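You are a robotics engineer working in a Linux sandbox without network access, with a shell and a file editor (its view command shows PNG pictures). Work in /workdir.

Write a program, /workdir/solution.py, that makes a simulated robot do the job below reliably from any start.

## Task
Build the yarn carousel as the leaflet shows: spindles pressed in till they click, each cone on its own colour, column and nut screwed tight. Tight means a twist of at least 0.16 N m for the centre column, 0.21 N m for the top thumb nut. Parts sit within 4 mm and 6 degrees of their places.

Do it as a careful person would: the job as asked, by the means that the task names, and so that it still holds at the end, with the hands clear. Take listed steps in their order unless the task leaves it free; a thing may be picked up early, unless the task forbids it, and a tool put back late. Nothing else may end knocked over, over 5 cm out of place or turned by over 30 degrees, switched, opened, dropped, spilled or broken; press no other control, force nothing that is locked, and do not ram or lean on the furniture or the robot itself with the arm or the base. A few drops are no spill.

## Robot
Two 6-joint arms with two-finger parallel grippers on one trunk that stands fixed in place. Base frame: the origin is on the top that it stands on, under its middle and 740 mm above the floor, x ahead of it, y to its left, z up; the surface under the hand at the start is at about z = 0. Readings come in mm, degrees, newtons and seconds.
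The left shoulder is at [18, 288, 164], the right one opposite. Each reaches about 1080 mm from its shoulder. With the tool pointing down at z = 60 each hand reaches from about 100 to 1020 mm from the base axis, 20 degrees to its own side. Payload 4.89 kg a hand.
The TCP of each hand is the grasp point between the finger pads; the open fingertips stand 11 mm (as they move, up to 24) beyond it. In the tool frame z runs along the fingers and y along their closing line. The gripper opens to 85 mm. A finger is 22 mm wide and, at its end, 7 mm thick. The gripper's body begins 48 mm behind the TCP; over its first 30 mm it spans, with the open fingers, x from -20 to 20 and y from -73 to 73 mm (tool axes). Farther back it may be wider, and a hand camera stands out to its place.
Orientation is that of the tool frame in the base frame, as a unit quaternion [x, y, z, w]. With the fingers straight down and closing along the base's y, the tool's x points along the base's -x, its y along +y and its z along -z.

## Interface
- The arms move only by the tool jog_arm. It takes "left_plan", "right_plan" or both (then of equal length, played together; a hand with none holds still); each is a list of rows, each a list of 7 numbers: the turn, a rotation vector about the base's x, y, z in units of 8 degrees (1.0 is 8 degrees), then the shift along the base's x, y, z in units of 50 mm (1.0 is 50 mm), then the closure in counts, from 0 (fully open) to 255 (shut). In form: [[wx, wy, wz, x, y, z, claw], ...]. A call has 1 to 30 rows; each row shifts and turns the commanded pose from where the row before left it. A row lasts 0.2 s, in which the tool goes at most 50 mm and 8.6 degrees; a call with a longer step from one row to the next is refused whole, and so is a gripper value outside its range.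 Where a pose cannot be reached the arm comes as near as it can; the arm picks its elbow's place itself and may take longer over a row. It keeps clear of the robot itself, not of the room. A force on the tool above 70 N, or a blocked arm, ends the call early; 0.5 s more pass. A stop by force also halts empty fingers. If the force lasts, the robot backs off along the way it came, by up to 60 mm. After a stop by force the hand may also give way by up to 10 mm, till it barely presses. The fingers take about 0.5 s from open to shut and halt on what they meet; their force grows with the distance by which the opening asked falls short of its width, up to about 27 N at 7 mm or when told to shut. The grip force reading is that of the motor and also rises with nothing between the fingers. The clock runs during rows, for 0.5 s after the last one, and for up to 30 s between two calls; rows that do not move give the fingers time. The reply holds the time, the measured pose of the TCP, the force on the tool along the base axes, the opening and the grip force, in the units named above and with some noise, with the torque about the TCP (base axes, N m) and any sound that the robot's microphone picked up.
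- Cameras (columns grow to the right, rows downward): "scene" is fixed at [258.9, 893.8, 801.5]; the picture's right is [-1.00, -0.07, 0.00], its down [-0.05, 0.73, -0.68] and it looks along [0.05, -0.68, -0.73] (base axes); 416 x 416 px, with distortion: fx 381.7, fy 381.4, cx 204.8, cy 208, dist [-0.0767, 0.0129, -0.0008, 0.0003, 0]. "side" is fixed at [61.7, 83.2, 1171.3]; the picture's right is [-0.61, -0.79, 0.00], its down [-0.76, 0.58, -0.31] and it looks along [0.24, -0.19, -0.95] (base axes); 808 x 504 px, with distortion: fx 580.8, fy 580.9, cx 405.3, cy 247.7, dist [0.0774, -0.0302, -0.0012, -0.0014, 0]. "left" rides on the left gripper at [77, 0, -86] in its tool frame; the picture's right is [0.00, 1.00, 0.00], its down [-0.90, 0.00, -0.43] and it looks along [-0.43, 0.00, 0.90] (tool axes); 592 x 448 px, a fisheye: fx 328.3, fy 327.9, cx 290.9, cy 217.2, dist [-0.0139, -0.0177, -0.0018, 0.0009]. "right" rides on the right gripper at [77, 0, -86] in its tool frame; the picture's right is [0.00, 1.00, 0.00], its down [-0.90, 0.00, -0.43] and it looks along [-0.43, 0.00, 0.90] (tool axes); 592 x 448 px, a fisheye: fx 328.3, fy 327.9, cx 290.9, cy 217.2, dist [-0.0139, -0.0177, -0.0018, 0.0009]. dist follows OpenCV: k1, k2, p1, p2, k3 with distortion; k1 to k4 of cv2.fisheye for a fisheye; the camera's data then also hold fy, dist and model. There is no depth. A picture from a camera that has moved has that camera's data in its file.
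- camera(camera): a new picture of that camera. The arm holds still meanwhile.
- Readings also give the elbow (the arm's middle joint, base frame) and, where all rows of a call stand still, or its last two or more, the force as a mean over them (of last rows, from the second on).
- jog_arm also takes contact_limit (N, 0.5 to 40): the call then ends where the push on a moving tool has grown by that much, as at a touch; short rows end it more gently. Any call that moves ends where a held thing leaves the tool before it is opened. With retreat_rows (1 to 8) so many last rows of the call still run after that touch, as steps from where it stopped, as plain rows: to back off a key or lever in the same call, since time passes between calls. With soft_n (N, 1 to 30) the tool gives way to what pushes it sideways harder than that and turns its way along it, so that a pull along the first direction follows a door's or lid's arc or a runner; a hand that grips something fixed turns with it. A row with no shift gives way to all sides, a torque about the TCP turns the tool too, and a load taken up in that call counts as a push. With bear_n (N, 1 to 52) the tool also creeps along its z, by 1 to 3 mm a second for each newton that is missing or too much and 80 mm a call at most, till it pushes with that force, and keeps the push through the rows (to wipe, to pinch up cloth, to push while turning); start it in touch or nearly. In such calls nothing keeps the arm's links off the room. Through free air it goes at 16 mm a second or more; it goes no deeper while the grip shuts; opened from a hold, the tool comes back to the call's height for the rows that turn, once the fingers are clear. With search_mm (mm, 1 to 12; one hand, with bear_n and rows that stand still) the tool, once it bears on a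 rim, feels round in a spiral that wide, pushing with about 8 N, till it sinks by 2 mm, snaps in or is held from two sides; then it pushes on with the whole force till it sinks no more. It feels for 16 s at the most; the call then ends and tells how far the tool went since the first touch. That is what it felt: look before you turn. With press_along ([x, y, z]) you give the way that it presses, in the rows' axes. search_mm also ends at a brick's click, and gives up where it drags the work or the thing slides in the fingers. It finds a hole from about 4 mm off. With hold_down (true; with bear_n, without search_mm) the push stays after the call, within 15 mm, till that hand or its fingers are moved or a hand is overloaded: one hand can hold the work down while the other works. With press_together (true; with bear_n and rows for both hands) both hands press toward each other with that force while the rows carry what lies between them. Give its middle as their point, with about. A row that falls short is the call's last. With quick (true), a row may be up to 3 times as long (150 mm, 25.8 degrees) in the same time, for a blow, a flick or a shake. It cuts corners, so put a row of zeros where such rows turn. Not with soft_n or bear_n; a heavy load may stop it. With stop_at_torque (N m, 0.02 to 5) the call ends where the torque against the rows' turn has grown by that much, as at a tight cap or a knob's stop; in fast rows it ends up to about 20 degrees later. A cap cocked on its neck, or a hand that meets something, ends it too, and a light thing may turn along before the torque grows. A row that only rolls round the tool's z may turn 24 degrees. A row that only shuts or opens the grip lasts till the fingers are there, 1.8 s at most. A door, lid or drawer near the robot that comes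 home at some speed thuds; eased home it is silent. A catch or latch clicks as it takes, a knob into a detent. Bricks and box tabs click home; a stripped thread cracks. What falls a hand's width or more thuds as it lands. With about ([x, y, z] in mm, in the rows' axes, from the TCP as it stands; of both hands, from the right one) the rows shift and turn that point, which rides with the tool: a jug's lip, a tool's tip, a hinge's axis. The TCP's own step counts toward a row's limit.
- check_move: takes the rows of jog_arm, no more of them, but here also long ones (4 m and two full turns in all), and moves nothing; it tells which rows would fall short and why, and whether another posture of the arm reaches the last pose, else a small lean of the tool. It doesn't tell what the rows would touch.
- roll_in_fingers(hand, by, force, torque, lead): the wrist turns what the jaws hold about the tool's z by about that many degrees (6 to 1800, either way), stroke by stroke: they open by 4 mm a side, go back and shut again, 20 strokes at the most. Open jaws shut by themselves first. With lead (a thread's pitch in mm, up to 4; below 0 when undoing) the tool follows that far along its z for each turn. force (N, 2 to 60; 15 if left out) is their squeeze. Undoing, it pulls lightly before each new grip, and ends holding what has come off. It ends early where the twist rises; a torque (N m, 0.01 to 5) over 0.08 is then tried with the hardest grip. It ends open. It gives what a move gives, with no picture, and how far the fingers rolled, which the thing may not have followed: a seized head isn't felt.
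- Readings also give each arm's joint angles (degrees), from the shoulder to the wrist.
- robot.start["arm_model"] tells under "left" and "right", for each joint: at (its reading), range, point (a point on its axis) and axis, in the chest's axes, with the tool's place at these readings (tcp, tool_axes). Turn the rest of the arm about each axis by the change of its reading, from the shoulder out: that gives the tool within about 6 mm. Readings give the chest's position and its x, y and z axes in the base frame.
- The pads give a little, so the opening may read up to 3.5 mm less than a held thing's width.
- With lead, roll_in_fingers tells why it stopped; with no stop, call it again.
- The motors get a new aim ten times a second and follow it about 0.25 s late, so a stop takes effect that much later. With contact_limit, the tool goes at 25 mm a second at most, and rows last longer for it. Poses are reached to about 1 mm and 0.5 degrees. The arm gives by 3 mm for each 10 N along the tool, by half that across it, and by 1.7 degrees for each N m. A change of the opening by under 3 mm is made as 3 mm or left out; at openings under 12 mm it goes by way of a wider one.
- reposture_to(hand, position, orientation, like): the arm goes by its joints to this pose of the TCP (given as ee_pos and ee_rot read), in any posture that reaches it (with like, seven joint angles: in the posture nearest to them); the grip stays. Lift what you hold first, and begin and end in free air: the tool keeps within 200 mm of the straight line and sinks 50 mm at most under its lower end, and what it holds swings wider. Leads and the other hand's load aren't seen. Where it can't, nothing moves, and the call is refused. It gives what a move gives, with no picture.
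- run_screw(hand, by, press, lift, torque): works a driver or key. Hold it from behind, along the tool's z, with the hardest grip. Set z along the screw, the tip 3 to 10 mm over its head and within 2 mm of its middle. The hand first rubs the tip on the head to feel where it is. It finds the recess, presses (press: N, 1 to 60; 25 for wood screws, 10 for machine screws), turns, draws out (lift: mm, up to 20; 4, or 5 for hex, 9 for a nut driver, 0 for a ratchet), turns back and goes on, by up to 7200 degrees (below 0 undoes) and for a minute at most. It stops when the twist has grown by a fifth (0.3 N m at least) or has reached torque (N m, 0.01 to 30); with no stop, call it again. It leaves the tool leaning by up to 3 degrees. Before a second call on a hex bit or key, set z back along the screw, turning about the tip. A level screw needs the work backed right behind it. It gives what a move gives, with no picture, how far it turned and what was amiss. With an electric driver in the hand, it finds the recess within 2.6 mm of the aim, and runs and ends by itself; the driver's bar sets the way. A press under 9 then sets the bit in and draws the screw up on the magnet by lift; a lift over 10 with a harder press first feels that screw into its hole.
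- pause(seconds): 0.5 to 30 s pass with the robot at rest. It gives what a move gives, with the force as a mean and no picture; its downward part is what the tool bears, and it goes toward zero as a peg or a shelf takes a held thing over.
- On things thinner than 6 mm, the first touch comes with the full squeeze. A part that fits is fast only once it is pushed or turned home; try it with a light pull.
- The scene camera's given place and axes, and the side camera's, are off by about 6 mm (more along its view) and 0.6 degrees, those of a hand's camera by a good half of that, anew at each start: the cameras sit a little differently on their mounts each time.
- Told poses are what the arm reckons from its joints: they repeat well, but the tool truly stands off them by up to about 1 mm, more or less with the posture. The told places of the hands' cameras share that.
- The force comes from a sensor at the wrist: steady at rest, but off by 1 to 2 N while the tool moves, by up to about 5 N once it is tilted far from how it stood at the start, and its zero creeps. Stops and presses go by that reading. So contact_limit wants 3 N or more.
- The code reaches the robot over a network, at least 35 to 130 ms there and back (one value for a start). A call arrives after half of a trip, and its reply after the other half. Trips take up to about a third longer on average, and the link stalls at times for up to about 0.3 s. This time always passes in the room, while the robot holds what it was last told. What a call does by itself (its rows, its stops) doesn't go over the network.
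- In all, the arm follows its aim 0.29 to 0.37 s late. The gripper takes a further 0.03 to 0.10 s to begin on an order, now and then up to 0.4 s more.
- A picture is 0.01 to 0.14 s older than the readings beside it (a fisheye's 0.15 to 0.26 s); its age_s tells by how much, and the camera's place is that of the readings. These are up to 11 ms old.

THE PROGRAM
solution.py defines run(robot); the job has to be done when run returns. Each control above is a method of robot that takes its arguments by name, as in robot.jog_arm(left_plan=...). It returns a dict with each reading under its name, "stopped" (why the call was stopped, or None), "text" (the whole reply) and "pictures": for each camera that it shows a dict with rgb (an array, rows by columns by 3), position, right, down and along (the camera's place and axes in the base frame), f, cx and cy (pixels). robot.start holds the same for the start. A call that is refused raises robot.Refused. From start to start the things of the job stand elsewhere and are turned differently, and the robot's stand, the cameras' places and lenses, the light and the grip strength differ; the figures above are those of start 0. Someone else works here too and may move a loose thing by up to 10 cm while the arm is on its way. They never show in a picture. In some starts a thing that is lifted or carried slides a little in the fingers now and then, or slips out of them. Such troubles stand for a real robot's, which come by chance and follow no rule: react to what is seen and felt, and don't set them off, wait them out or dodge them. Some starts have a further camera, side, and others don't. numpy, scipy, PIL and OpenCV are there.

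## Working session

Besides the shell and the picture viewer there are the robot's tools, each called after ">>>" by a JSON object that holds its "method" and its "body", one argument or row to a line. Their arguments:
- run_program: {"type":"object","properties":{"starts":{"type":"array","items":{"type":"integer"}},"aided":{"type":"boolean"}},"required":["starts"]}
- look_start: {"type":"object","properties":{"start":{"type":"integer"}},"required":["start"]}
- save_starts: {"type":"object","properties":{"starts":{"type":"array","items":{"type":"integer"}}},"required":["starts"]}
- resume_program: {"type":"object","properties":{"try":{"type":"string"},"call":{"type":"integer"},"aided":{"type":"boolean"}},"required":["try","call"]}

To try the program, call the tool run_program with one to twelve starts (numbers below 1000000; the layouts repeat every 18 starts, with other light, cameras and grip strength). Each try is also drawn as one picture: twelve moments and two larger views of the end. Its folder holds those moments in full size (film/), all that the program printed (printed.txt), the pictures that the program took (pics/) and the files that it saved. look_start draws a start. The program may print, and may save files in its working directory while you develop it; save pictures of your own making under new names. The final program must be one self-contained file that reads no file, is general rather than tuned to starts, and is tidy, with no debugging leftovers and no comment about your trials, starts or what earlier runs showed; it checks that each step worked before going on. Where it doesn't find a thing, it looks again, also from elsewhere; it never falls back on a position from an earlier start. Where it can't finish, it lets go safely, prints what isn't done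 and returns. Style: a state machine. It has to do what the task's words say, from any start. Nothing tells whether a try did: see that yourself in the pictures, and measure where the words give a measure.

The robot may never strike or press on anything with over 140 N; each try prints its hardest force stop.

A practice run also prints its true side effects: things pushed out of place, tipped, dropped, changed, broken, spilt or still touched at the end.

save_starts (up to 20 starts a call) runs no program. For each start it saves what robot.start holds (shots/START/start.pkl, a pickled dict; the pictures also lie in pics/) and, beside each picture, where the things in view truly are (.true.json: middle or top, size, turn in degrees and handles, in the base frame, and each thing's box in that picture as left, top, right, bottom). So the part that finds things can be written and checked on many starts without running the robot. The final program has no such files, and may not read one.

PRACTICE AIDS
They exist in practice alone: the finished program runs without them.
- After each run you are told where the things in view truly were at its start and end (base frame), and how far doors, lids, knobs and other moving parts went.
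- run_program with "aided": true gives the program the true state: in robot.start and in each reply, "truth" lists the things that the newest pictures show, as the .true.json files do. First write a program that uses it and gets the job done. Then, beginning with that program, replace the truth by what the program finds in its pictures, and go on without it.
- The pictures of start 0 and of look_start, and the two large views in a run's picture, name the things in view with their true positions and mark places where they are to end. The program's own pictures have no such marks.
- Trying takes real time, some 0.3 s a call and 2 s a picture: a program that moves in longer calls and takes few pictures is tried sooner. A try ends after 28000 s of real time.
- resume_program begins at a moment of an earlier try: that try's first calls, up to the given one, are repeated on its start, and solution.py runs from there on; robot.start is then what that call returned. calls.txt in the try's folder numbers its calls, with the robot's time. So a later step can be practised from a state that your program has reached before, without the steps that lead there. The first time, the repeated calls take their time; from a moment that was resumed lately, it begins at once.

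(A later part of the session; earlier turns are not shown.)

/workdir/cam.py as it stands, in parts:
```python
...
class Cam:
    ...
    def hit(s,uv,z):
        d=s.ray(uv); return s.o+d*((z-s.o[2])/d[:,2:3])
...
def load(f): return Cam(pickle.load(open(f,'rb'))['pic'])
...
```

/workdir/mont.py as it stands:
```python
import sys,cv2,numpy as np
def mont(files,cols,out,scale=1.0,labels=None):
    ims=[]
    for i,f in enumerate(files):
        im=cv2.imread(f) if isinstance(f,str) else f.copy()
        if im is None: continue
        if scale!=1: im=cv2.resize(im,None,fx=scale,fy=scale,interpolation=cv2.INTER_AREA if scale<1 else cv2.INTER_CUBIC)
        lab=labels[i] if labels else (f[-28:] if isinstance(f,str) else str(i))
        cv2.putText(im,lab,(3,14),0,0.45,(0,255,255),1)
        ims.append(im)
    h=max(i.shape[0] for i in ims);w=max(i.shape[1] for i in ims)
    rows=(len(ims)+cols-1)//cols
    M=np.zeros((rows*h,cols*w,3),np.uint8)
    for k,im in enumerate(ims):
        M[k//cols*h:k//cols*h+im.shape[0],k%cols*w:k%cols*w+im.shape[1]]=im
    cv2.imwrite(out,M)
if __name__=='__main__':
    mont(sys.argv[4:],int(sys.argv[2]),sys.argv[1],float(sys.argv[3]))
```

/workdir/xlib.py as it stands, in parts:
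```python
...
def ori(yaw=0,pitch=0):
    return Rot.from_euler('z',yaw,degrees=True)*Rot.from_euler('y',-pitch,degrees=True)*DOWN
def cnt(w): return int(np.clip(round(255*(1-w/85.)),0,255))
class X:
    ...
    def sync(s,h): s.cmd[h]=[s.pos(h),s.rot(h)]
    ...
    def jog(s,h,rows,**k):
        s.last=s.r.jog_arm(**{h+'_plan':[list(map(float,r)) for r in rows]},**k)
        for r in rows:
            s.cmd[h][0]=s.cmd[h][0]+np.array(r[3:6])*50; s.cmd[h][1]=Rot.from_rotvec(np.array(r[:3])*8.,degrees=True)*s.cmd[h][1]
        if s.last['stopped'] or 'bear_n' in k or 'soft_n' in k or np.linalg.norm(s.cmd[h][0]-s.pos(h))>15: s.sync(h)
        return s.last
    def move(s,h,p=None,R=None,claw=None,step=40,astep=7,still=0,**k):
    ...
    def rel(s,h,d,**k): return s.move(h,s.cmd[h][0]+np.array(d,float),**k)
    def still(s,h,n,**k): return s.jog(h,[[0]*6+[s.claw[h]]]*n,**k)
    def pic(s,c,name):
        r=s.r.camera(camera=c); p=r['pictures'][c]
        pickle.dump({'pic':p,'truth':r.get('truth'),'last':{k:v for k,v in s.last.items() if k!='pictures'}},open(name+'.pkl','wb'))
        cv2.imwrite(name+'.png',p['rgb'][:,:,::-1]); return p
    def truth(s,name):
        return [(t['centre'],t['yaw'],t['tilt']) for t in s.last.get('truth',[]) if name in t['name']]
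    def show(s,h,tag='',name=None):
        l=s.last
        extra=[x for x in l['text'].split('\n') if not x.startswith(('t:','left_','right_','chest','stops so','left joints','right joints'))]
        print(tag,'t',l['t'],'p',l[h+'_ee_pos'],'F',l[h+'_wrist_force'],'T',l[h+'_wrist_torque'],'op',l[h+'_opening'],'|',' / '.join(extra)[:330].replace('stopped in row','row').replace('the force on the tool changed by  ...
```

>>> {"method": "resume_program", "body": {
  "try": "008_start0",
  "call": 12,
  "aided": true
}}

```text
start 0: the program ran to its end; ended at 180 s after 77 calls; force stops 0; side effects: none; picture: runs/009_start0/film.png
truly, at the start (base frame, mm): iron foot middle [372.0, 73.0, 34.0], turned -5.0 degrees; thrust ring middle [326.0, 562.0, 4.0], turned -24.0 degrees; turntable middle [250.0, 345.0, 17.0], turned -84.0 degrees; yarn cone middle [218.0, 33.0, 32.0], turned -105.0 degrees; yarn cone middle [137.0, -294.0, 32.0], turned 117.0 degrees; yarn cone middle [634.0, -176.0, 32.0], turned -30.0 degrees; yarn cone middle [254.0, -335.0, 32.0], turned 9.0 degrees; yarn cone middle [109.0, 68.0, 32.0], turned -72.0 degrees; yarn cone middle [133.0, -111.0, 32.0], turned -108.0 degrees; yarn guide middle [549.0, 450.0, 8.0], turned 4.0 degrees; felt needle pad middle [336.0, -129.0, 8.0], turned -169.0 degrees; centre column middle [463.0, 314.0, 64.0], turned -33.0 degrees; cone spindle middle [420.0, -115.0, 56.0], turned 8.0 degrees; cone spindle middle [426.0, -156.0, 56.0], turned 8.0 degrees; cone spindle middle [432.0, -198.0, 56.0], turned 8.0 degrees; cone spindle middle [438.0, -239.0, 56.0], turned 8.0 degrees
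truly, at the end (base frame, mm): iron foot middle [372.0, 73.0, 34.0], turned -5.0 degrees; turntable middle [372.0, 73.0, 37.0], turned -82.0 degrees; yarn cone middle [218.0, 33.0, 32.0], turned -105.0 degrees; yarn cone middle [137.0, -294.0, 32.0], turned 117.0 degrees; yarn cone middle [634.0, -176.0, 32.0], turned -30.0 degrees; yarn cone middle [254.0, -335.0, 32.0], turned 9.0 degrees; yarn cone middle [109.0, 68.0, 32.0], turned -72.0 degrees; yarn cone middle [133.0, -111.0, 32.0], turned -108.0 degrees; yarn guide middle [549.0, 450.0, 8.0], turned 4.0 degrees; felt needle pad middle [336.0, -129.0, 8.0], turned -169.0 degrees; centre column middle [463.0, 314.0, 64.0], turned -33.0 degrees; cone spindle middle [430.0, 50.0, 68.0], turned 13.0 degrees; cone spindle middle [315.0, 96.0, 68.0], turned 18.0 degrees; cone spindle middle [432.0, -198.0, 56.0], turned 8.0 degrees; cone spindle middle [438.0, -239.0, 56.0], turned 8.0 degrees; cone spindle middle [444.0, -281.0, 56.0], turned 8.0 degrees
 66.0], 17.0, 1)
top15 t 111.4 p [430.1, 50.5, 133.4] F [2.2, -1.7, 15.4] T [0.05, -0.14, 0.02] op 0.0 |  [([371.0, 72.0, 37.0], -80.0, 2)]
([431.0, 52.0, 66.0], 17.0, 1)
top20 t 113.7 p [430.5, 50.6, 133.2] F [1.0, -1.2, 19.6] T [0.07, -0.17, 0.01] op 0.0 |  [([371.0, 72.0, 37.0], -79.0, 2)]
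([431.0, 52.0, 66.0], 17.0, 2)
top25 t 116.0 p [430.8, 50.9, 133.0] F [0.3, -1.6, 26.2] T [0.1, -0.16, 0.01] op 0.0 |  [([372.0, 73.0, 37.0], -79.0, 2)]
([431.0, 52.0, 66.0], 17.0, 2)
top30 t 118.3 p [430.8, 51.1, 132.9] F [0.8, -1.9, 30.5] T [0.1, -0.16, 0.04] op 0.0 |  [([371.0, 73.0, 37.0], -79.0, 2)]
([431.0, 52.0, 66.0], 17.0, 2)
top35 t 120.6 p [431.3, 51.5, 132.8] F [0.9, -2.3, 34.9] T [0.12, -0.16, 0.02] op 0.0 |  [([371.0, 73.0, 37.0], -78.0, 2)]
([431.0, 53.0, 66.0], 17.0, 2)
above t 134.8 p [312.8, 92.6, 124.2] F [-0.4, -0.3, -0.6] T [0.04, -0.05, 0.03] op 11.9 |  
search10 t 153.4 p [313.4, 93.1, 105.5] F [-2.0, 1.0, 7.0] T [0.02, -0.01, 0.01] op 11.6 | the right tool went since the first touch: [0.4, 0.0, -1.5] [([372.0, 73.0, 37.0], -79.0, 2)]
([313.0, 93.0, 67.0], 18.0, 0)
bear13 t 155.7 p [313.4, 92.8, 104.3] F [-3.5, 0.2, 11.6] T [0.04, 0.0, -0.01] op 11.6 | heard: snap 
([313.0, 93.0, 66.0], 18.0, 0)
bear16 t 158.0 p [313.5, 93.2, 104.2] F [-3.7, 0.4, 15.8] T [-0.03, 0.02, 0.0] op 11.6 |  
([313.0, 93.0, 66.0], 18.0, 0)
bear19 t 160.3 p [314.0, 93.3, 103.6] F [-5.1, 0.9, 19.9] T [0.04, 0.03, 0.0] op 11.6 |  
([313.0, 94.0, 66.0], 18.0, 1)
up t 165.6 p [313.6, 92.3, 134.7] F [-1.0, -0.1, 1.6] T [0.0, -0.04, 0.0] op 0.0 |  [([372.0, 73.0, 37.0], -80.0, 0)]
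top8 t 167.9 p [313.1, 92.6, 134.0] F [-3.7, 0.9, 8.5] T [0.08, -0.01, 0.01] op 0.0 |  [([372.0, 73.0, 37.0], -80.0, 1)]
([313.0, 94.0, 67.0], 18.0, 0)
top15 t 170.2 p [312.7, 93.3, 133.5] F [-4.6, 1.5, 13.5] T [0.08, 0.03, 0.05] op 0.0 |  [([372.0, 73.0, 37.0], -81.0, 2)]
([313.0, 95.0, 66.0], 18.0, 1)
top20 t 172.5 p [312.9, 93.8, 133.3] F [-5.3, 1.1, 20.3] T [0.14, 0.09, 0.0] op 0.0 |  [([372.0, 73.0, 37.0], -81.0, 2)]
([313.0, 95.0, 66.0], 18.0, 1)
top25 t 174.8 p [313.4, 94.2, 133.1] F [-7.1, 1.3, 24.9] T [0.18, 0.06, 0.01] op 0.0 |  [([372.0, 73.0, 37.0], -81.0, 2)]
([314.0, 96.0, 66.0], 18.0, 1)
top30 t 177.1 p [313.0, 94.9, 132.9] F [-6.3, 0.7, 31.3] T [0.12, 0.06, 0.0] op 0.0 |  [([372.0, 73.0, 37.0], -82.0, 2)]
([314.0, 96.0, 66.0], 18.0, 1)
top35 t 179.4 p [313.3, 95.0, 132.9] F [-7.1, 1.4, 33.8] T [0.18, 0.1, 0.0] op 0.0 |  [([372.0, 73.0, 37.0], -82.0, 2)]
([314.0, 97.0, 66.0], 18.0, 1)
```

```bash
cd /workdir; R=$(ls -d runs/* | tail -1); head -c 3000 $R/printed.txt
```

```text
resume t 28.5 p [371.2, 72.0, 214.2] F [0.1, -0.5, -0.2] T [0.11, 0.03, -0.01] op 64.3 |  [([250.0, 345.0, 17.0], -84.0, 0)]
200 31.8 [([250.0, 345.0, 17.0], -84.0, 0)]
180 32.7 [([250.0, 345.0, 17.0], -84.0, 0)]
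160 33.6 [([250.0, 345.0, 17.0], -84.0, 0)]
140 34.5 [([250.0, 345.0, 17.0], -84.0, 0)]
120 35.4 [([250.0, 345.0, 17.0], -84.0, 0)]
100 36.3 [([279.0, 305.0, 17.0], -82.0, 0)]
80 37.4 [([301.0, 274.0, 17.0], -81.0, 0)]
70 38.5 [([301.0, 274.0, 17.0], -81.0, 0)]
60 39.4 [([301.0, 274.0, 17.0], -81.0, 0)]
at tt t 40.5 p [306.0, 271.7, 42.8] F [0.0, -0.7, 1.0] T [0.08, -0.03, -0.04] op 64.3 |  [([301.0, 274.0, 17.0], -81.0, 0)]
grip t 42.2 p [306.0, 271.6, 42.8] F [-0.1, -0.4, 0.9] T [0.0, -0.06, -0.05] op 41.5 |  [([301.0, 274.0, 17.0], -81.0, 0)]
lift t 43.9 p [305.4, 271.8, 219.4] F [0.8, -0.8, -1.9] T [0.11, 0.04, -0.05] op 41.5 |  [([300.0, 274.0, 194.0], -81.0, 0)]
above t 48.5 p [376.9, 69.9, 100.5] F [0.2, -1.1, -1.5] T [0.13, -0.06, -0.07] op 41.5 |  [([372.0, 72.0, 75.0], -81.0, 0)]
tt t 56.4 p [376.9, 70.6, 62.8] F [1.1, -1.9, -1.3] T [0.09, 0.0, -0.02] op 41.5 | the left tool went since the first touch: [0.3, 0.7, 0.0] / row 10 (left hand): it sank and bears again, or is held from two sides; the commanded pose is now the measured one [([372.0, 73.0, 37.0], -82.0, 0)]
open t 57.5 p [376.8, 70.6, 62.8] F [0.6, -0.7, 1.1] T [0.06, 0.04, -0.02] op 52.4 |  [([371.0, 73.0, 37.0], -82.0, 0)]
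above t 76.1 p [429.0, 49.6, 123.9] F [-0.1, -0.1, 0.0] T [0.01, -0.02, 0.01] op 11.9 |  
search10 t 94.5 p [429.3, 50.6, 105.1] F [0.7, -1.4, 7.2] T [-0.16, -0.06, 0.01] op 11.9 | the right tool went since the first touch: [-0.3, 0.7, -1.6] [([372.0, 72.0, 37.0], -81.0, 2)]
([429.0, 50.0, 67.0], 16.0, 0)
bear13 t 96.8 p [429.4, 50.7, 104.8] F [0.1, -0.5, 11.8] T [0.03, -0.02, 0.0] op 11.9 |  
([430.0, 51.0, 67.0], 16.0, 0)
bear16 t 99.1 p [430.0, 51.0, 103.7] F [0.4, -0.2, 15.6] T [-0.02, 0.09, 0.0] op 11.9 | heard: snap 
([430.0, 51.0, 66.0], 17.0, 1)
bear19 t 101.4 p [430.2, 50.9, 103.4] F [1.9, -0.2, 17.7] T [0.05, -0.06, -0.02] op 11.9 |  
([430.0, 51.0, 66.0], 17.0, 1)
up t 106.8 p [428.4, 50.2, 134.9] F [0.4, -0.7, 2.6] T [0.06, -0.01, 0.01] op 0.0 |  [([371.0, 73.0, 37.0], -80.0, 0)]
top8 t 109.1 p [430.1, 50.2, 133.5] F [1.8, -1.5, 7.3] T [0.05, -0.11, 0.02] op 0.0 |  [([371.0, 72.0, 37.0], -80.0, 2)]
([430.0, 51.0, 66.0], 17.0, 1)
top15 t 111.4 p [430.1, 50.5, 133.4] F [2.2, -1.7, 15.4] T [0.05, -0.14, 0.02] op 0.0 |  [([371.0, 72.0, 37.0], -80.0, 2)]
([431.0, 52.0, 66.0], 17.0, 1)
top20 t 113.7 p [430.5, 50.6, 133.2] F [1.0, -1.2, 19.6] T [0.07, -0.17, 0.01] op 0.0 |  [([371.0, 72.0, 37.0], -79.0, 2)]
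([431.0, 52.0, 66.0], 17.0, 2)
top25 t 116.0 p [430.8, 50.9, 133.0] F [0.3, -1.6, 26.2] T [0.1, -0.16, 0.01] op 0.0 |  [([372.0, 73.0, 37.0], -79.0, 2)]
([431.0, 52.0, 66.0], 17.0, 2)
top30 t 118.3 p [430.8, 51.1, 132.9] F [0.8, -1.9, 30.5] T [0.1, -0.16, 0.04] op 0.0 |  [([371.0, 73.0, 37.0], -79.0, 2)]
([431.0, 52.0, 66.0], 17.0, 2)
top35
```

```bash
cd /workdir; cat xlib.py > solution.py; cat >> solution.py <<'E'
def run(robot):
    x=X(robot,{'left':cnt(52),'right':255}); h='right'
    x.rel(h,[0,0,50]); x.move(h,[254,-335,230],ori(0,0),claw=cnt(60))
    x.move(h,[218,33,230],ori(60)); x.move(h,[218,33,100]); x.pic(h,'cone_pre'); x.move(h,[218,33,62],step=10); x.move(h,claw=255); x.show(h,'grip')
    x.move(h,[218,33,230]); x.pic(h,'cone_held'); x.show(h,'lift'); print(x.truth('cone')[0])
    x.move(h,[430,50,230],ori(0)); x.move(h,[430,50,185]); x.move(h,[430,50,177],step=4); x.show(h,'above'); x.pic(h,'cone_above')
    x.still(h,10,bear_n=5,search_mm=4); x.show(h,'search'); x.pic(h,'cone_in'); print(x.truth('yarn cone')[0])
    x.move(h,claw=cnt(44)); x.rel(h,[0,0,100]); x.show(h,'up','turnt'); x.pic(h,'cone_on'); print(x.truth('yarn cone')[0]);  x.move(h,[450,-350,300])
    h='left'
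    x.move(h,[463,314,250],ori(0),claw=cnt(50)); x.move(h,[463,314,160]); x.pic(h,'col_pre'); x.move(h,[463,314,88],step=10); x.move(h,claw=255); x.show(h,'grip','column')
    x.move(h,[463,314,260]); x.pic(h,'col_held'); x.move(h,[371.5,72,260]); x.move(h,[371.5,72,170]); x.move(h,[371.5,72,160],step=4); x.show(h,'above','column'); x.pic(h,'col_above')
    x.still(h,10,bear_n=6,search_mm=4); x.show(h,'search','column'); x.pic(h,'col_in')
    for k in range(6):
        x.last=robot.roll_in_fingers(hand=h,by=360,force=20,torque=0.2,lead=1.25); x.sync(h); x.show(h,'roll','column'); print(x.last['left_joint angles'],x.truth('foot'),x.truth('turnt'))
    x.pic(h,'col_done')
E
```

```text
(no output)
```

>>> {"method": "resume_program", "body": {
  "try": "009_start0",
  "call": 77,
  "aided": true
}}

```text
start 0: the program ran to its end; ended at 347 s after 39 calls; force stops 0; side effects: none; picture: runs/010_start0/film.png
truly, at the start (base frame, mm): iron foot middle [372.0, 73.0, 34.0], turned -5.0 degrees; thrust ring middle [326.0, 562.0, 4.0], turned -24.0 degrees; turntable middle [250.0, 345.0, 17.0], turned -84.0 degrees; yarn cone middle [218.0, 33.0, 32.0], turned -105.0 degrees; yarn cone middle [137.0, -294.0, 32.0], turned 117.0 degrees; yarn cone middle [634.0, -176.0, 32.0], turned -30.0 degrees; yarn cone middle [254.0, -335.0, 32.0], turned 9.0 degrees; yarn cone middle [109.0, 68.0, 32.0], turned -72.0 degrees; yarn cone middle [133.0, -111.0, 32.0], turned -108.0 degrees; yarn guide middle [549.0, 450.0, 8.0], turned 4.0 degrees; felt needle pad middle [336.0, -129.0, 8.0], turned -169.0 degrees; centre column middle [463.0, 314.0, 64.0], turned -33.0 degrees; cone spindle middle [420.0, -115.0, 56.0], turned 8.0 degrees; cone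 spindle middle [426.0, -156.0, 56.0], turned 8.0 degrees; cone spindle middle [432.0, -198.0, 56.0], turned 8.0 degrees; cone spindle middle [438.0, -239.0, 56.0], turned 8.0 degrees
truly, at the end (base frame, mm): iron foot middle [371.0, 73.0, 34.0], turned -5.0 degrees; thrust ring middle [371.0, 73.0, 16.0], turned -23.0 degrees; turntable middle [371.0, 73.0, 37.0], turned -83.0 degrees; yarn cone middle [495.0, 32.0, 16.0], turned -101.0 degrees; yarn cone middle [137.0, -294.0, 32.0], turned 117.0 degrees; yarn cone middle [634.0, -176.0, 32.0], turned -30.0 degrees; yarn cone middle [254.0, -335.0, 32.0], turned 9.0 degrees; yarn cone middle [109.0, 68.0, 32.0], turned -72.0 degrees; yarn cone middle [133.0, -111.0, 32.0], turned -108.0 degrees; yarn guide middle [549.0, 450.0, 8.0], turned 4.0 degrees; felt needle pad middle [336.0, -129.0, 8.0], turned -169.0 degrees; centre column middle [371.0, 73.0, 119.0], turned -33.0 degrees; cone spindle middle [428.0, 49.0, 69.0], turned 17.0 degrees; cone spindle middle [314.0, 97.0, 68.0], turned 14.0 degrees; cone spindle middle [432.0, -198.0, 56.0], turned 8.0 degrees; cone spindle middle [438.0, -239.0, 56.0], turned 8.0 degrees
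up t 188.9 p [438.5, 46.2, 246.2] F [-0.1, 0.1, -1.4] T [-0.01, -0.02, -0.01] op 43.9 |  [([366.0, 70.0, 65.0], -82.0, 22)]
([433.0, 38.0, 117.0], -161.0, 22)
grip t 198.5 p [462.6, 314.3, 87.6] F [-0.2, -0.1, 0.8] T [-0.01, 0.01, 0.01] op 27.5 |  [([463.0, 314.0, 64.0], -33.0, 0)]
above t 205.2 p [371.4, 71.9, 159.6] F [0.3, -0.8, 0.1] T [0.11, 0.05, 0.02] op 27.5 |  [([372.0, 72.0, 137.0], -33.0, 4)]
search t 213.1 p [370.6, 72.4, 146.8] F [0.7, -0.4, 0.5] T [0.02, 0.07, 0.02] op 27.5 | the left tool went since the first touch: [-0.7, 0.4, -8.5] / row 10 (left hand): it sank and bears again, or is held from two sides; the commanded pose is now the measured one [([371.0, 73.0, 124.0], -33.0, 0)]
roll t 232.4 p [370.9, 72.5, 145.5] F [0.0, -0.3, -0.4] T [0.06, 0.01, 0.03] op 41.5 | fingers rolled: 360.0 / strokes: 3 [([371.0, 73.0, 123.0], -33.0, 0)]
[31.4, 1.2, 0.0, 119.8, 121.4, 89.9, -148.5] [([371.0, 73.0, 34.0], -5.0, 0)] [([371.0, 73.0, 37.0], -83.0, 0)]
roll t 260.2 p [371.5, 72.5, 144.5] F [0.2, -0.1, 0.0] T [0.01, 0.05, 0.01] op 41.5 | fingers rolled: 360.0 / strokes: 3 [([371.0, 73.0, 122.0], -33.0, 0)]
[31.5, 1.5, 0.0, 119.6, 121.1, 90.0, -148.5] [([371.0, 73.0, 34.0], -5.0, 0)] [([371.0, 73.0, 37.0], -83.0, 0)]
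roll t 287.7 p [371.4, 72.3, 143.0] F [0.4, -0.9, -0.2] T [0.12, 0.08, 0.0] op 41.5 | fingers rolled: 360.0 / strokes: 3 [([371.0, 73.0, 120.0], -33.0, 0)]
[31.5, 1.8, 0.0, 119.4, 120.8, 90.0, -148.6] [([371.0, 73.0, 34.0], -5.0, 0)] [([371.0, 73.0, 37.0], -83.0, 0)]
roll t 323.2 p [371.4, 72.5, 141.7] F [0.3, -0.2, -0.1] T [0.01, 0.05, 0.02] op 41.5 | fingers rolled: 304.0 / strokes: 4 / stopped: the twist at the wrist rose to the torque asked for [([371.0, 73.0, 119.0], -28.0, 0)]
[31.4, 1.7, 0.0, 119.9, 121.7, 89.9, -82.0] [([371.0, 73.0, 34.0], -5.0, 0)] [([371.0, 73.0, 37.0], -83.0, 0)]
roll t 334.8 p [371.3, 72.4, 141.9] F [0.0, -0.2, -0.1] T [0.01, -0.02, 0.02] op 41.5 | fingers rolled: 0.0 / strokes: 2 / stopped: the twist at the wrist rose to the torque asked for [([371.0, 73.0, 119.0], -33.0, 0)]
[31.4, 1.7, 0.0, 119.9, 121.6, 89.9, -82.2] [([371.0, 73.0, 34.0], -5.0, 0)] [([371.0, 73.0, 37.0], -83.0, 0)]
roll t 346.6 p [371.2, 72.3, 142.1] F [0.6, -0.4, -0.1] T [0.05, 0.1, 0.01] op 41.5 | fingers rolled: 0.0 / strokes: 2 / stopped: the twist at the wrist rose to the torque asked for [([371.0, 73.0, 119.0], -33.0, 0)]
[31.4, 1.7, 0.0, 119.8, 121.5, 89.8, -82.7] [([371.0, 73.0, 34.0], -5.0, 0)] [([371.0, 73.0, 37.0], -83.0, 0)]
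```

```bash
cd /workdir; R=$(ls -d runs/* | tail -1); head -c 2200 $R/printed.txt; python3 mont.py v/a.png 3 0.9 $R/cone_pre.png $R/cone_above.png $R/cone_on.png $R/col_pre.png $R/col_above.png $R/col_done.png
```

```text
grip t 172.9 p [218.1, 32.6, 53.5] F [-0.5, -0.2, 0.1] T [0.05, -0.02, 0.0] op 33.3 |  
lift t 174.6 p [217.9, 32.1, 221.6] F [-0.8, -0.2, -1.1] T [0.04, -0.12, 0.0] op 33.3 |  
([218.0, 32.0, 200.0], -106.0, 0)
above t 179.4 p [430.5, 48.8, 168.3] F [0.2, -0.1, -0.2] T [-0.02, -0.07, 0.02] op 33.3 | heard: pop 
search t 186.4 p [438.5, 46.3, 146.4] F [0.6, -0.2, 0.4] T [-0.07, -0.11, 0.02] op 33.3 | the right tool went since the first touch: [7.2, -2.4, -18.0] / row 10 (right hand): it sank and bears again, or is held from two sides; the commanded pose is now the measured one 
([439.0, 45.0, 125.0], -165.0, 3)
up t 188.9 p [438.5, 46.2, 246.2] F [-0.1, 0.1, -1.4] T [-0.01, -0.02, -0.01] op 43.9 |  [([366.0, 70.0, 65.0], -82.0, 22)]
([433.0, 38.0, 117.0], -161.0, 22)
grip t 198.5 p [462.6, 314.3, 87.6] F [-0.2, -0.1, 0.8] T [-0.01, 0.01, 0.01] op 27.5 |  [([463.0, 314.0, 64.0], -33.0, 0)]
above t 205.2 p [371.4, 71.9, 159.6] F [0.3, -0.8, 0.1] T [0.11, 0.05, 0.02] op 27.5 |  [([372.0, 72.0, 137.0], -33.0, 4)]
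search t 213.1 p [370.6, 72.4, 146.8] F [0.7, -0.4, 0.5] T [0.02, 0.07, 0.02] op 27.5 | the left tool went since the first touch: [-0.7, 0.4, -8.5] / row 10 (left hand): it sank and bears again, or is held from two sides; the commanded pose is now the measured one [([371.0, 73.0, 124.0], -33.0, 0)]
roll t 232.4 p [370.9, 72.5, 145.5] F [0.0, -0.3, -0.4] T [0.06, 0.01, 0.03] op 41.5 | fingers rolled: 360.0 / strokes: 3 [([371.0, 73.0, 123.0], -33.0, 0)]
[31.4, 1.2, 0.0, 119.8, 121.4, 89.9, -148.5] [([371.0, 73.0, 34.0], -5.0, 0)] [([371.0, 73.0, 37.0], -83.0, 0)]
roll t 260.2 p [371.5, 72.5, 144.5] F [0.2, -0.1, 0.0] T [0.01, 0.05, 0.01] op 41.5 | fingers rolled: 360.0 / strokes: 3 [([371.0, 73.0, 122.0], -33.0, 0)]
[31.5, 1.5, 0.0, 119.6, 121.1, 90.0, -148.5] [([371.0, 73.0, 34.0], -5.0, 0)] [([371.0, 73.0, 37.0], -83.0, 0)]
roll t 287.7 p [371.4, 72.3, 143.0] F [0.4, -0.9, -0.2] T [0.12, 0.08, 0.0] op 41.5 | fingers rolled: 360.0 / strokes: 3 [([371.0, 73.0, 120.0], -33.0, 0)]
[31.5, 1.8, 0.0, 119.4, 120.8, 90.0, -148.6] [([371.0, 73.0, 34.0], -5.0, 0)] [([371.0, 73.0, 37.0], -83.0, 0)]
roll t 323.2 p [371.4, 72.5, 141.7] F [0.3, -0.2, -0.1] T [0.01, 0.05,
```

View /workdir/v/a.png

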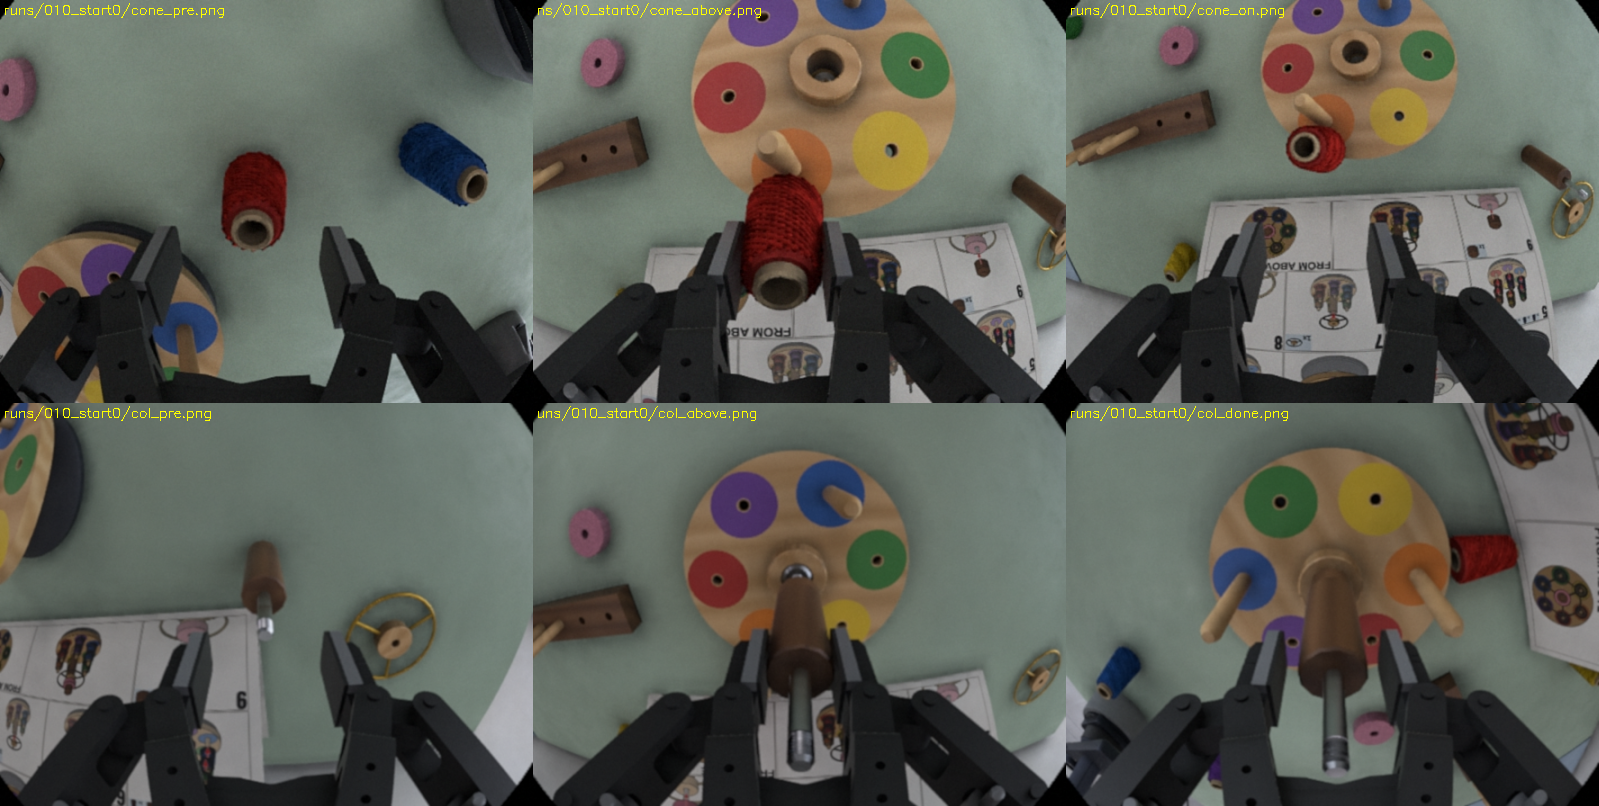

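```bash
cd /workdir; sed -i "s/np.linalg.norm(s.cmd\[h\]\[0\]-s.pos(h))>15/np.linalg.norm(s.cmd[h][0]-s.pos(h))>1.6/" xlib.py; tail -3 runs/010_start0/calls.txt
cat xlib.py > solution.py; cat >> solution.py <<'E'
def run(robot):
    x=X(robot,{'left':cnt(42),'right':cnt(44)}); h='left'
    x.move(h,claw=255)
    for k in range(12):
        x.jog(h,[[0,0,-1/8.,0,0,0,255]]*2+[[0,0,0,0,0,0,255]]*3); x.show(h,'tw','column'); print(x.truth('foot'),x.last['left_joint angles'][-1])
        if abs(x.last['left_wrist_torque'][2])>0.3: break
    x.move(h,claw=cnt(45)); x.rel(h,[0,0,110]); x.move(h,[549,450,250],ori(0),claw=cnt(56)); x.move(h,[549,450,70]); x.pic(h,'guide_pre'); x.move(h,[549,450,29],step=10); x.move(h,claw=255); x.show(h,'grip','guide')
    x.move(h,[549,450,260]); x.pic(h,'guide_held'); x.move(h,[371,72.3,260]); x.move(h,[371,72.3,225]); x.move(h,[371,72.3,216],step=4); x.show(h,'above','guide'); x.pic(h,'guide_above')
    x.still(h,10,bear_n=5,search_mm=4); x.show(h,'search','guide'); x.pic(h,'guide_in')
    x.move(h,claw=cnt(50)); x.rel(h,[0,0,100]); x.move(h,[400,500,300])
    h='right'
    x.move(h,[336,-129,260],ori(0),claw=cnt(62)); x.move(h,[336,-129,70]); x.pic(h,'pad_pre'); x.move(h,[336,-129,25],step=10); x.move(h,claw=255); x.show(h,'grip','pad')
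    x.move(h,[336,-129,260]); x.pic(h,'pad_held'); x.move(h,[371,72.3,260]); x.move(h,[371,72.3,222]); x.move(h,[371,72.3,212],step=4); x.show(h,'above','pad'); x.pic(h,'pad_above')
    x.still(h,10,bear_n=5,search_mm=4); x.show(h,'search','pad')
    x.move(h,claw=cnt(58)); x.rel(h,[0,0,100]); x.pic(h,'pad_on'); x.move(h,[200,-100,280],ori(60)); x.move(h,[70,-70,200],ori(90)); x.move(h,[65,-80,90],ori(90)); x.pic(h,'nut_pre')
    r=robot.camera(camera=h); print([(t['name'],t['centre'],t['size']) for t in r['truth']])
E
```

```text
114 334.8 s roll_in_fingers
115 346.6 s roll_in_fingers
116 346.7 s camera
```

>>> {"method": "resume_program", "body": {
  "try": "010_start0",
  "call": 113,
  "aided": true
}}

```text
start 0: the program ran to its end; ended at 388 s after 42 calls; force stops 0; side effects: none; picture: runs/011_start0/film.png
truly, at the start (base frame, mm): iron foot middle [372.0, 73.0, 34.0], turned -5.0 degrees; thrust ring middle [326.0, 562.0, 4.0], turned -24.0 degrees; turntable middle [250.0, 345.0, 17.0], turned -84.0 degrees; yarn cone middle [218.0, 33.0, 32.0], turned -105.0 degrees; yarn cone middle [137.0, -294.0, 32.0], turned 117.0 degrees; yarn cone middle [634.0, -176.0, 32.0], turned -30.0 degrees; yarn cone middle [254.0, -335.0, 32.0], turned 9.0 degrees; yarn cone middle [109.0, 68.0, 32.0], turned -72.0 degrees; yarn cone middle [133.0, -111.0, 32.0], turned -108.0 degrees; yarn guide middle [549.0, 450.0, 8.0], turned 4.0 degrees; felt needle pad middle [336.0, -129.0, 8.0], turned -169.0 degrees; centre column middle [463.0, 314.0, 64.0], turned -33.0 degrees; cone spindle middle [420.0, -115.0, 56.0], turned 8.0 degrees; cone spindle middle [426.0, -156.0, 56.0], turned 8.0 degrees; cone spindle middle [432.0, -198.0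, 56.0], turned 8.0 degrees; cone spindle middle [438.0, -239.0, 56.0], turned 8.0 degrees
truly, at the end (base frame, mm): iron foot middle [371.0, 73.0, 34.0], turned -5.0 degrees; turntable middle [371.0, 73.0, 37.0], turned -83.0 degrees; yarn cone middle [495.0, 32.0, 16.0], turned -101.0 degrees; yarn cone middle [137.0, -294.0, 32.0], turned 117.0 degrees; yarn cone middle [634.0, -176.0, 32.0], turned -30.0 degrees; yarn cone middle [254.0, -335.0, 32.0], turned 9.0 degrees; yarn cone middle [109.0, 68.0, 32.0], turned -72.0 degrees; yarn cone middle [133.0, -111.0, 32.0], turned -108.0 degrees; yarn guide middle [371.0, 73.0, 148.0], turned 0.0 degrees; felt needle pad middle [371.0, 73.0, 164.0], turned -170.0 degrees; centre column middle [371.0, 73.0, 119.0], turned -33.0 degrees; cone spindle middle [428.0, 49.0, 69.0], turned 17.0 degrees; cone spindle middle [314.0, 97.0, 68.0], turned 14.0 degrees; cone spindle middle [432.0, -198.0, 56.0], turned 8.0 degrees; cone spindle middle [438.0, -239.0, 56.0], turned 8.0 degrees; cone spindle middle [444.0, -281.0, 56.0], turned 8.0 degrees
72.4, 141.9] F [0.2, -0.7, -0.2] T [0.06, 0.06, 0.29] op 27.9 |  [([371.0, 73.0, 119.0], -29.0, 0)]
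[([371.0, 73.0, 34.0], -5.0, 0)] -83.2
tw t 327.7 p [371.1, 72.4, 141.8] F [0.1, -1.3, 0.3] T [0.16, 0.04, 0.28] op 27.9 |  [([371.0, 73.0, 119.0], -31.0, 0)]
[([371.0, 73.0, 34.0], -5.0, 0)] -85.2
tw t 329.4 p [371.1, 72.4, 141.8] F [0.7, -0.8, 0.5] T [0.09, 0.12, 0.43] op 27.9 |  [([371.0, 73.0, 119.0], -33.0, 0)]
[([371.0, 73.0, 34.0], -5.0, 0)] -87.3
grip t 341.4 p [549.2, 450.5, 29.6] F [-0.5, -1.3, 2.9] T [0.15, 0.02, 0.03] op 38.1 |  [([547.0, 451.0, 8.0], 0.0, 0)]
above t 348.6 p [371.3, 73.2, 215.6] F [0.1, -0.8, -0.3] T [0.13, 0.03, 0.04] op 38.1 |  [([369.0, 73.0, 194.0], 0.0, 0)]
search t 356.6 p [372.8, 72.7, 169.6] F [0.3, -1.0, 0.9] T [0.15, 0.08, 0.03] op 38.1 | the left tool went since the first touch: [0.8, 0.0, -41.5] / row 10 (left hand): it sank and bears again, or is held from two sides; the commanded pose is now the measured one [([371.0, 73.0, 148.0], 0.0, 0)]
grip t 369.3 p [336.1, -129.0, 25.6] F [-0.4, -0.5, -0.2] T [0.05, -0.03, 0.01] op 39.4 |  [([336.0, -129.0, 8.0], -169.0, 0)]
above t 375.4 p [370.8, 72.4, 212.6] F [-0.6, 0.0, -0.2] T [0.01, -0.07, 0.01] op 39.4 |  [([371.0, 72.0, 195.0], -169.0, 0)]
search t 379.9 p [371.2, 72.8, 196.6] F [-0.9, 0.4, 1.0] T [0.04, -0.12, 0.01] op 39.1 | the right tool went since the first touch: [0.2, 0.3, -5.5] / row 10 (right hand): it sank and bears again, or is held from two sides; the commanded pose is now the measured one [([371.0, 73.0, 179.0], -170.0, 0)]
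[('iron foot', [371.0, 73.0, 34.0], [160.0, 160.0, 68.0]), ('turntable', [371.0, 73.0, 37.0], [176.0, 176.0, 34.0]), ('yarn cone', [495.0, 32.0, 16.0], [39.0, 37.0, 64.0]), ('yarn cone', [137.0, -294.0, 32.0], [39.0, 37.0, 64.0]), ('yarn cone', [634.0, -176.0, 32.0], [39.0, 37.0, 64.0]), ('yarn cone', [254.0, -335.0, 32.0], [39.0, 37.0, 64.0]), ('yarn cone', [109.0, 68.0, 32.0], [39.0, 37.0, 64.0]), ('yarn cone', [133.0, -111.0, 32.0], [39.0, 37.0, 64.0]), ('yarn guide', [371.0, 73.0, 148.0], [109.0, 109.0, 16.0]), ('felt needle pad', [371.0, 73.0, 164.0], [48.0, 46.0, 16.0]), ('centre column', [371.0, 73.0, 119.0], [28.0, 28.0, 128.0]), ('cone spindle', [428.0, 49.0, 69.0], [12.0, 12.0, 87.0]), ('cone spindle', [314.0, 97.0, 68.0], [12.0, 12.0, 87.0]), ('cone spindle', [432.0, -198.0, 56.0], [12.0, 12.0, 87.0]), ('cone spindle', [438.0, -239.0, 56.0], [12.0, 12.0, 87.0]), ('cone spindle', [444.0, -281.0, 56.0], [12.0, 12.0, 87.0])]
```

```bash
cd /workdir; R=$(ls -d runs/* | tail -1); head -c 2500 $R/printed.txt; python3 mont.py v/a.png 3 0.9 $R/guide_pre.png $R/guide_above.png $R/guide_in.png $R/pad_above.png $R/pad_on.png $R/nut_pre.png
```

```text
tw t 326.0 p [371.1, 72.4, 141.9] F [0.2, -0.7, -0.2] T [0.06, 0.06, 0.29] op 27.9 |  [([371.0, 73.0, 119.0], -29.0, 0)]
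[([371.0, 73.0, 34.0], -5.0, 0)] -83.2
tw t 327.7 p [371.1, 72.4, 141.8] F [0.1, -1.3, 0.3] T [0.16, 0.04, 0.28] op 27.9 |  [([371.0, 73.0, 119.0], -31.0, 0)]
[([371.0, 73.0, 34.0], -5.0, 0)] -85.2
tw t 329.4 p [371.1, 72.4, 141.8] F [0.7, -0.8, 0.5] T [0.09, 0.12, 0.43] op 27.9 |  [([371.0, 73.0, 119.0], -33.0, 0)]
[([371.0, 73.0, 34.0], -5.0, 0)] -87.3
grip t 341.4 p [549.2, 450.5, 29.6] F [-0.5, -1.3, 2.9] T [0.15, 0.02, 0.03] op 38.1 |  [([547.0, 451.0, 8.0], 0.0, 0)]
above t 348.6 p [371.3, 73.2, 215.6] F [0.1, -0.8, -0.3] T [0.13, 0.03, 0.04] op 38.1 |  [([369.0, 73.0, 194.0], 0.0, 0)]
search t 356.6 p [372.8, 72.7, 169.6] F [0.3, -1.0, 0.9] T [0.15, 0.08, 0.03] op 38.1 | the left tool went since the first touch: [0.8, 0.0, -41.5] / row 10 (left hand): it sank and bears again, or is held from two sides; the commanded pose is now the measured one [([371.0, 73.0, 148.0], 0.0, 0)]
grip t 369.3 p [336.1, -129.0, 25.6] F [-0.4, -0.5, -0.2] T [0.05, -0.03, 0.01] op 39.4 |  [([336.0, -129.0, 8.0], -169.0, 0)]
above t 375.4 p [370.8, 72.4, 212.6] F [-0.6, 0.0, -0.2] T [0.01, -0.07, 0.01] op 39.4 |  [([371.0, 72.0, 195.0], -169.0, 0)]
search t 379.9 p [371.2, 72.8, 196.6] F [-0.9, 0.4, 1.0] T [0.04, -0.12, 0.01] op 39.1 | the right tool went since the first touch: [0.2, 0.3, -5.5] / row 10 (right hand): it sank and bears again, or is held from two sides; the commanded pose is now the measured one [([371.0, 73.0, 179.0], -170.0, 0)]
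[('iron foot', [371.0, 73.0, 34.0], [160.0, 160.0, 68.0]), ('turntable', [371.0, 73.0, 37.0], [176.0, 176.0, 34.0]), ('yarn cone', [495.0, 32.0, 16.0], [39.0, 37.0, 64.0]), ('yarn cone', [137.0, -294.0, 32.0], [39.0, 37.0, 64.0]), ('yarn cone', [634.0, -176.0, 32.0], [39.0, 37.0, 64.0]), ('yarn cone', [254.0, -335.0, 32.0], [39.0, 37.0, 64.0]), ('yarn cone', [109.0, 68.0, 32.0], [39.0, 37.0, 64.0]), ('yarn cone', [133.0, -111.0, 32.0], [39.0, 37.0, 64.0]), ('yarn guide', [371.0, 73.0, 148.0], [109.0, 109.0, 16.0]), ('felt needle pad', [371.0, 73.0, 164.0], [48.0, 46.0, 16.0]), ('centre column', [371.0, 73.0, 119.0], [28.0, 28.0, 128.0]), ('cone spindle', [428.0, 49.0, 69.0], [12.0, 12.0, 87.0]), ('cone spindle', [314.0, 97.0, 68.0], [12.0, 12.0, 87.0]), ('cone spindle', [432.0, -198.0, 56.0], [12.0, 12.0, 87.0]), ('cone spindle', [438.0, -239.0, 56.0], [12.0, 12.0, 87.0]), ('cone spindle', [444.0, -281.0, 56.0], 
```

View /workdir/v/a.png

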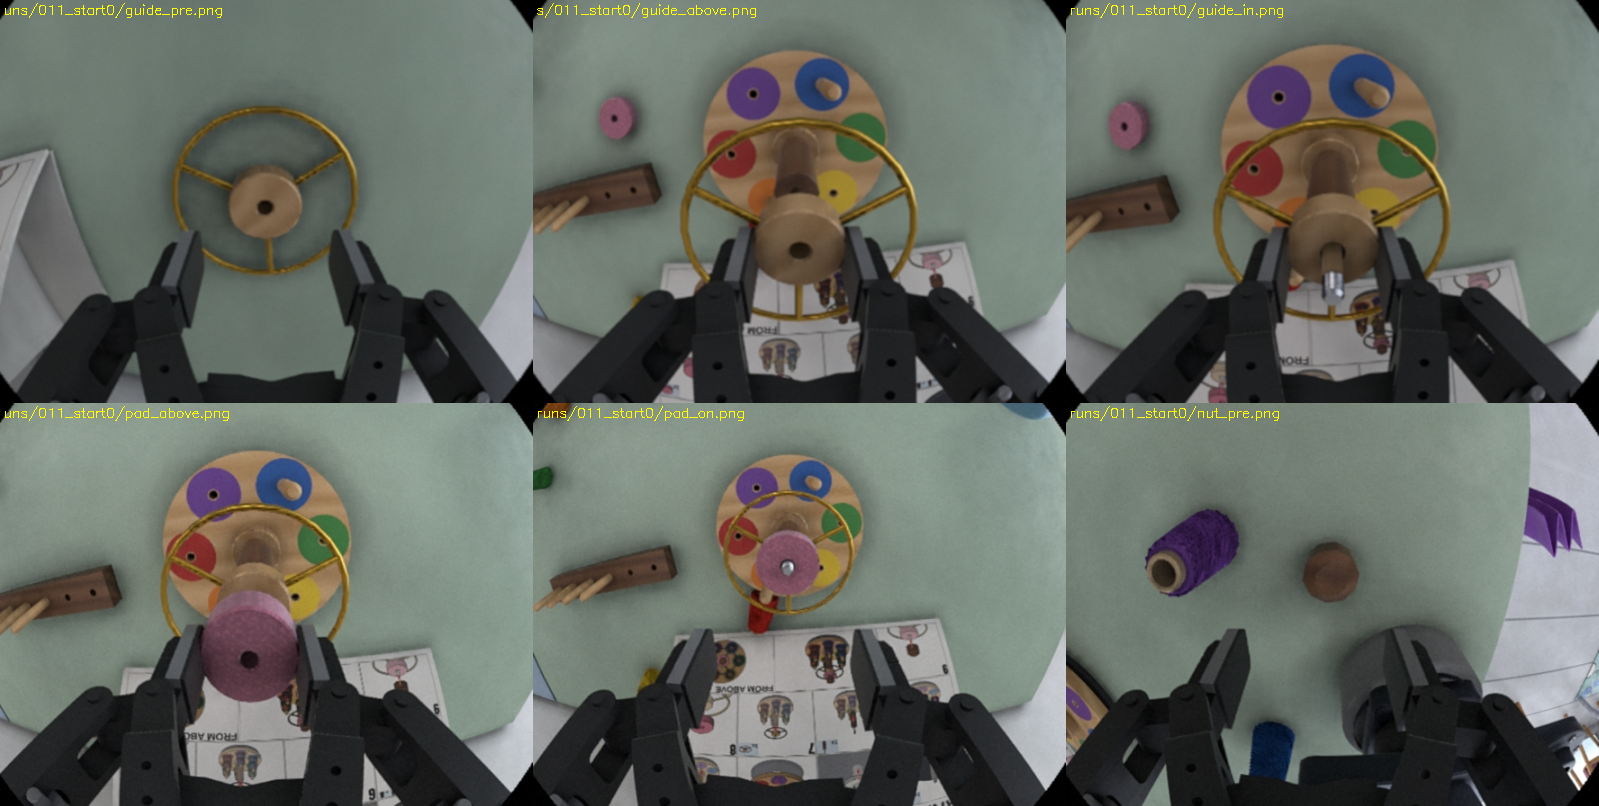

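```bash
cd /workdir; python3 - <<'E'
from cam import *
C=load('runs/011_start0/nut_pre.pkl'); print(C.hit([[293,191]],12),C.hit([[111,189]],64))
E
tail -2 runs/011_start0/calls.txt
cat xlib.py > solution.py; cat >> solution.py <<'E'
def run(robot):
    x=X(robot,{'left':cnt(50),'right':cnt(58)}); h='right'
    n=[62,-93]
    x.move(h,[*n,70],claw=cnt(50)); x.move(h,[*n,26],step=10); x.move(h,claw=255); x.show(h,'grip'); x.move(h,claw=cnt(45))
    x.move(h,[*n,26],ori(150)); x.show(h,'turned'); x.move(h,claw=255); x.show(h,'grip2'); x.move(h,claw=cnt(45)); x.move(h,[*n,26],ori(90)); x.move(h,claw=255); x.show(h,'grip3')
    x.rel(h,[0,0,100]); x.pic(h,'nut_held'); x.move(h,[200,-100,280],ori(60)); x.move(h,[371,72.5,280],ori(0)); x.move(h,[371,72.5,222]); x.move(h,[371,72.5,213],step=4); x.show(h,'above'); x.pic(h,'nut_above')
    x.still(h,10,bear_n=5,search_mm=4); x.show(h,'search')
    for k in range(4):
        x.last=robot.roll_in_fingers(hand=h,by=720,force=20,torque=0.25,lead=1.25); x.sync(h); x.show(h,'roll','column'); print(x.last['right_joint angles'][-1],x.truth('foot'),x.truth('guide'),x.truth('pad'))
        if 'twist' in x.last['text']: break
    x.pic(h,'nut_done'); x.move(h,claw=255)
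    for k in range(14):
        x.jog(h,[[0,0,-1/8.,0,0,0,255]]*2+[[0,0,0,0,0,0,255]]*3); x.show(h,'tw','column'); print(x.truth('foot'),x.truth('guide'),x.last['right_joint angles'][-1])
    x.move(h,claw=cnt(50)); x.rel(h,[0,0,60]); x.pic(h,'nut_on')
E
```

```text
[[ 64.85006685 -93.84553537  12.        ]] [[ 139.31456156 -115.50954774   64.        ]]
154 388.1 s camera
155 388.1 s camera
```

```bash
cd /workdir; sed -i 's/n=\[62,-93\]/n=[61.5,-91]/' solution.py
```

```text
(no output)
```

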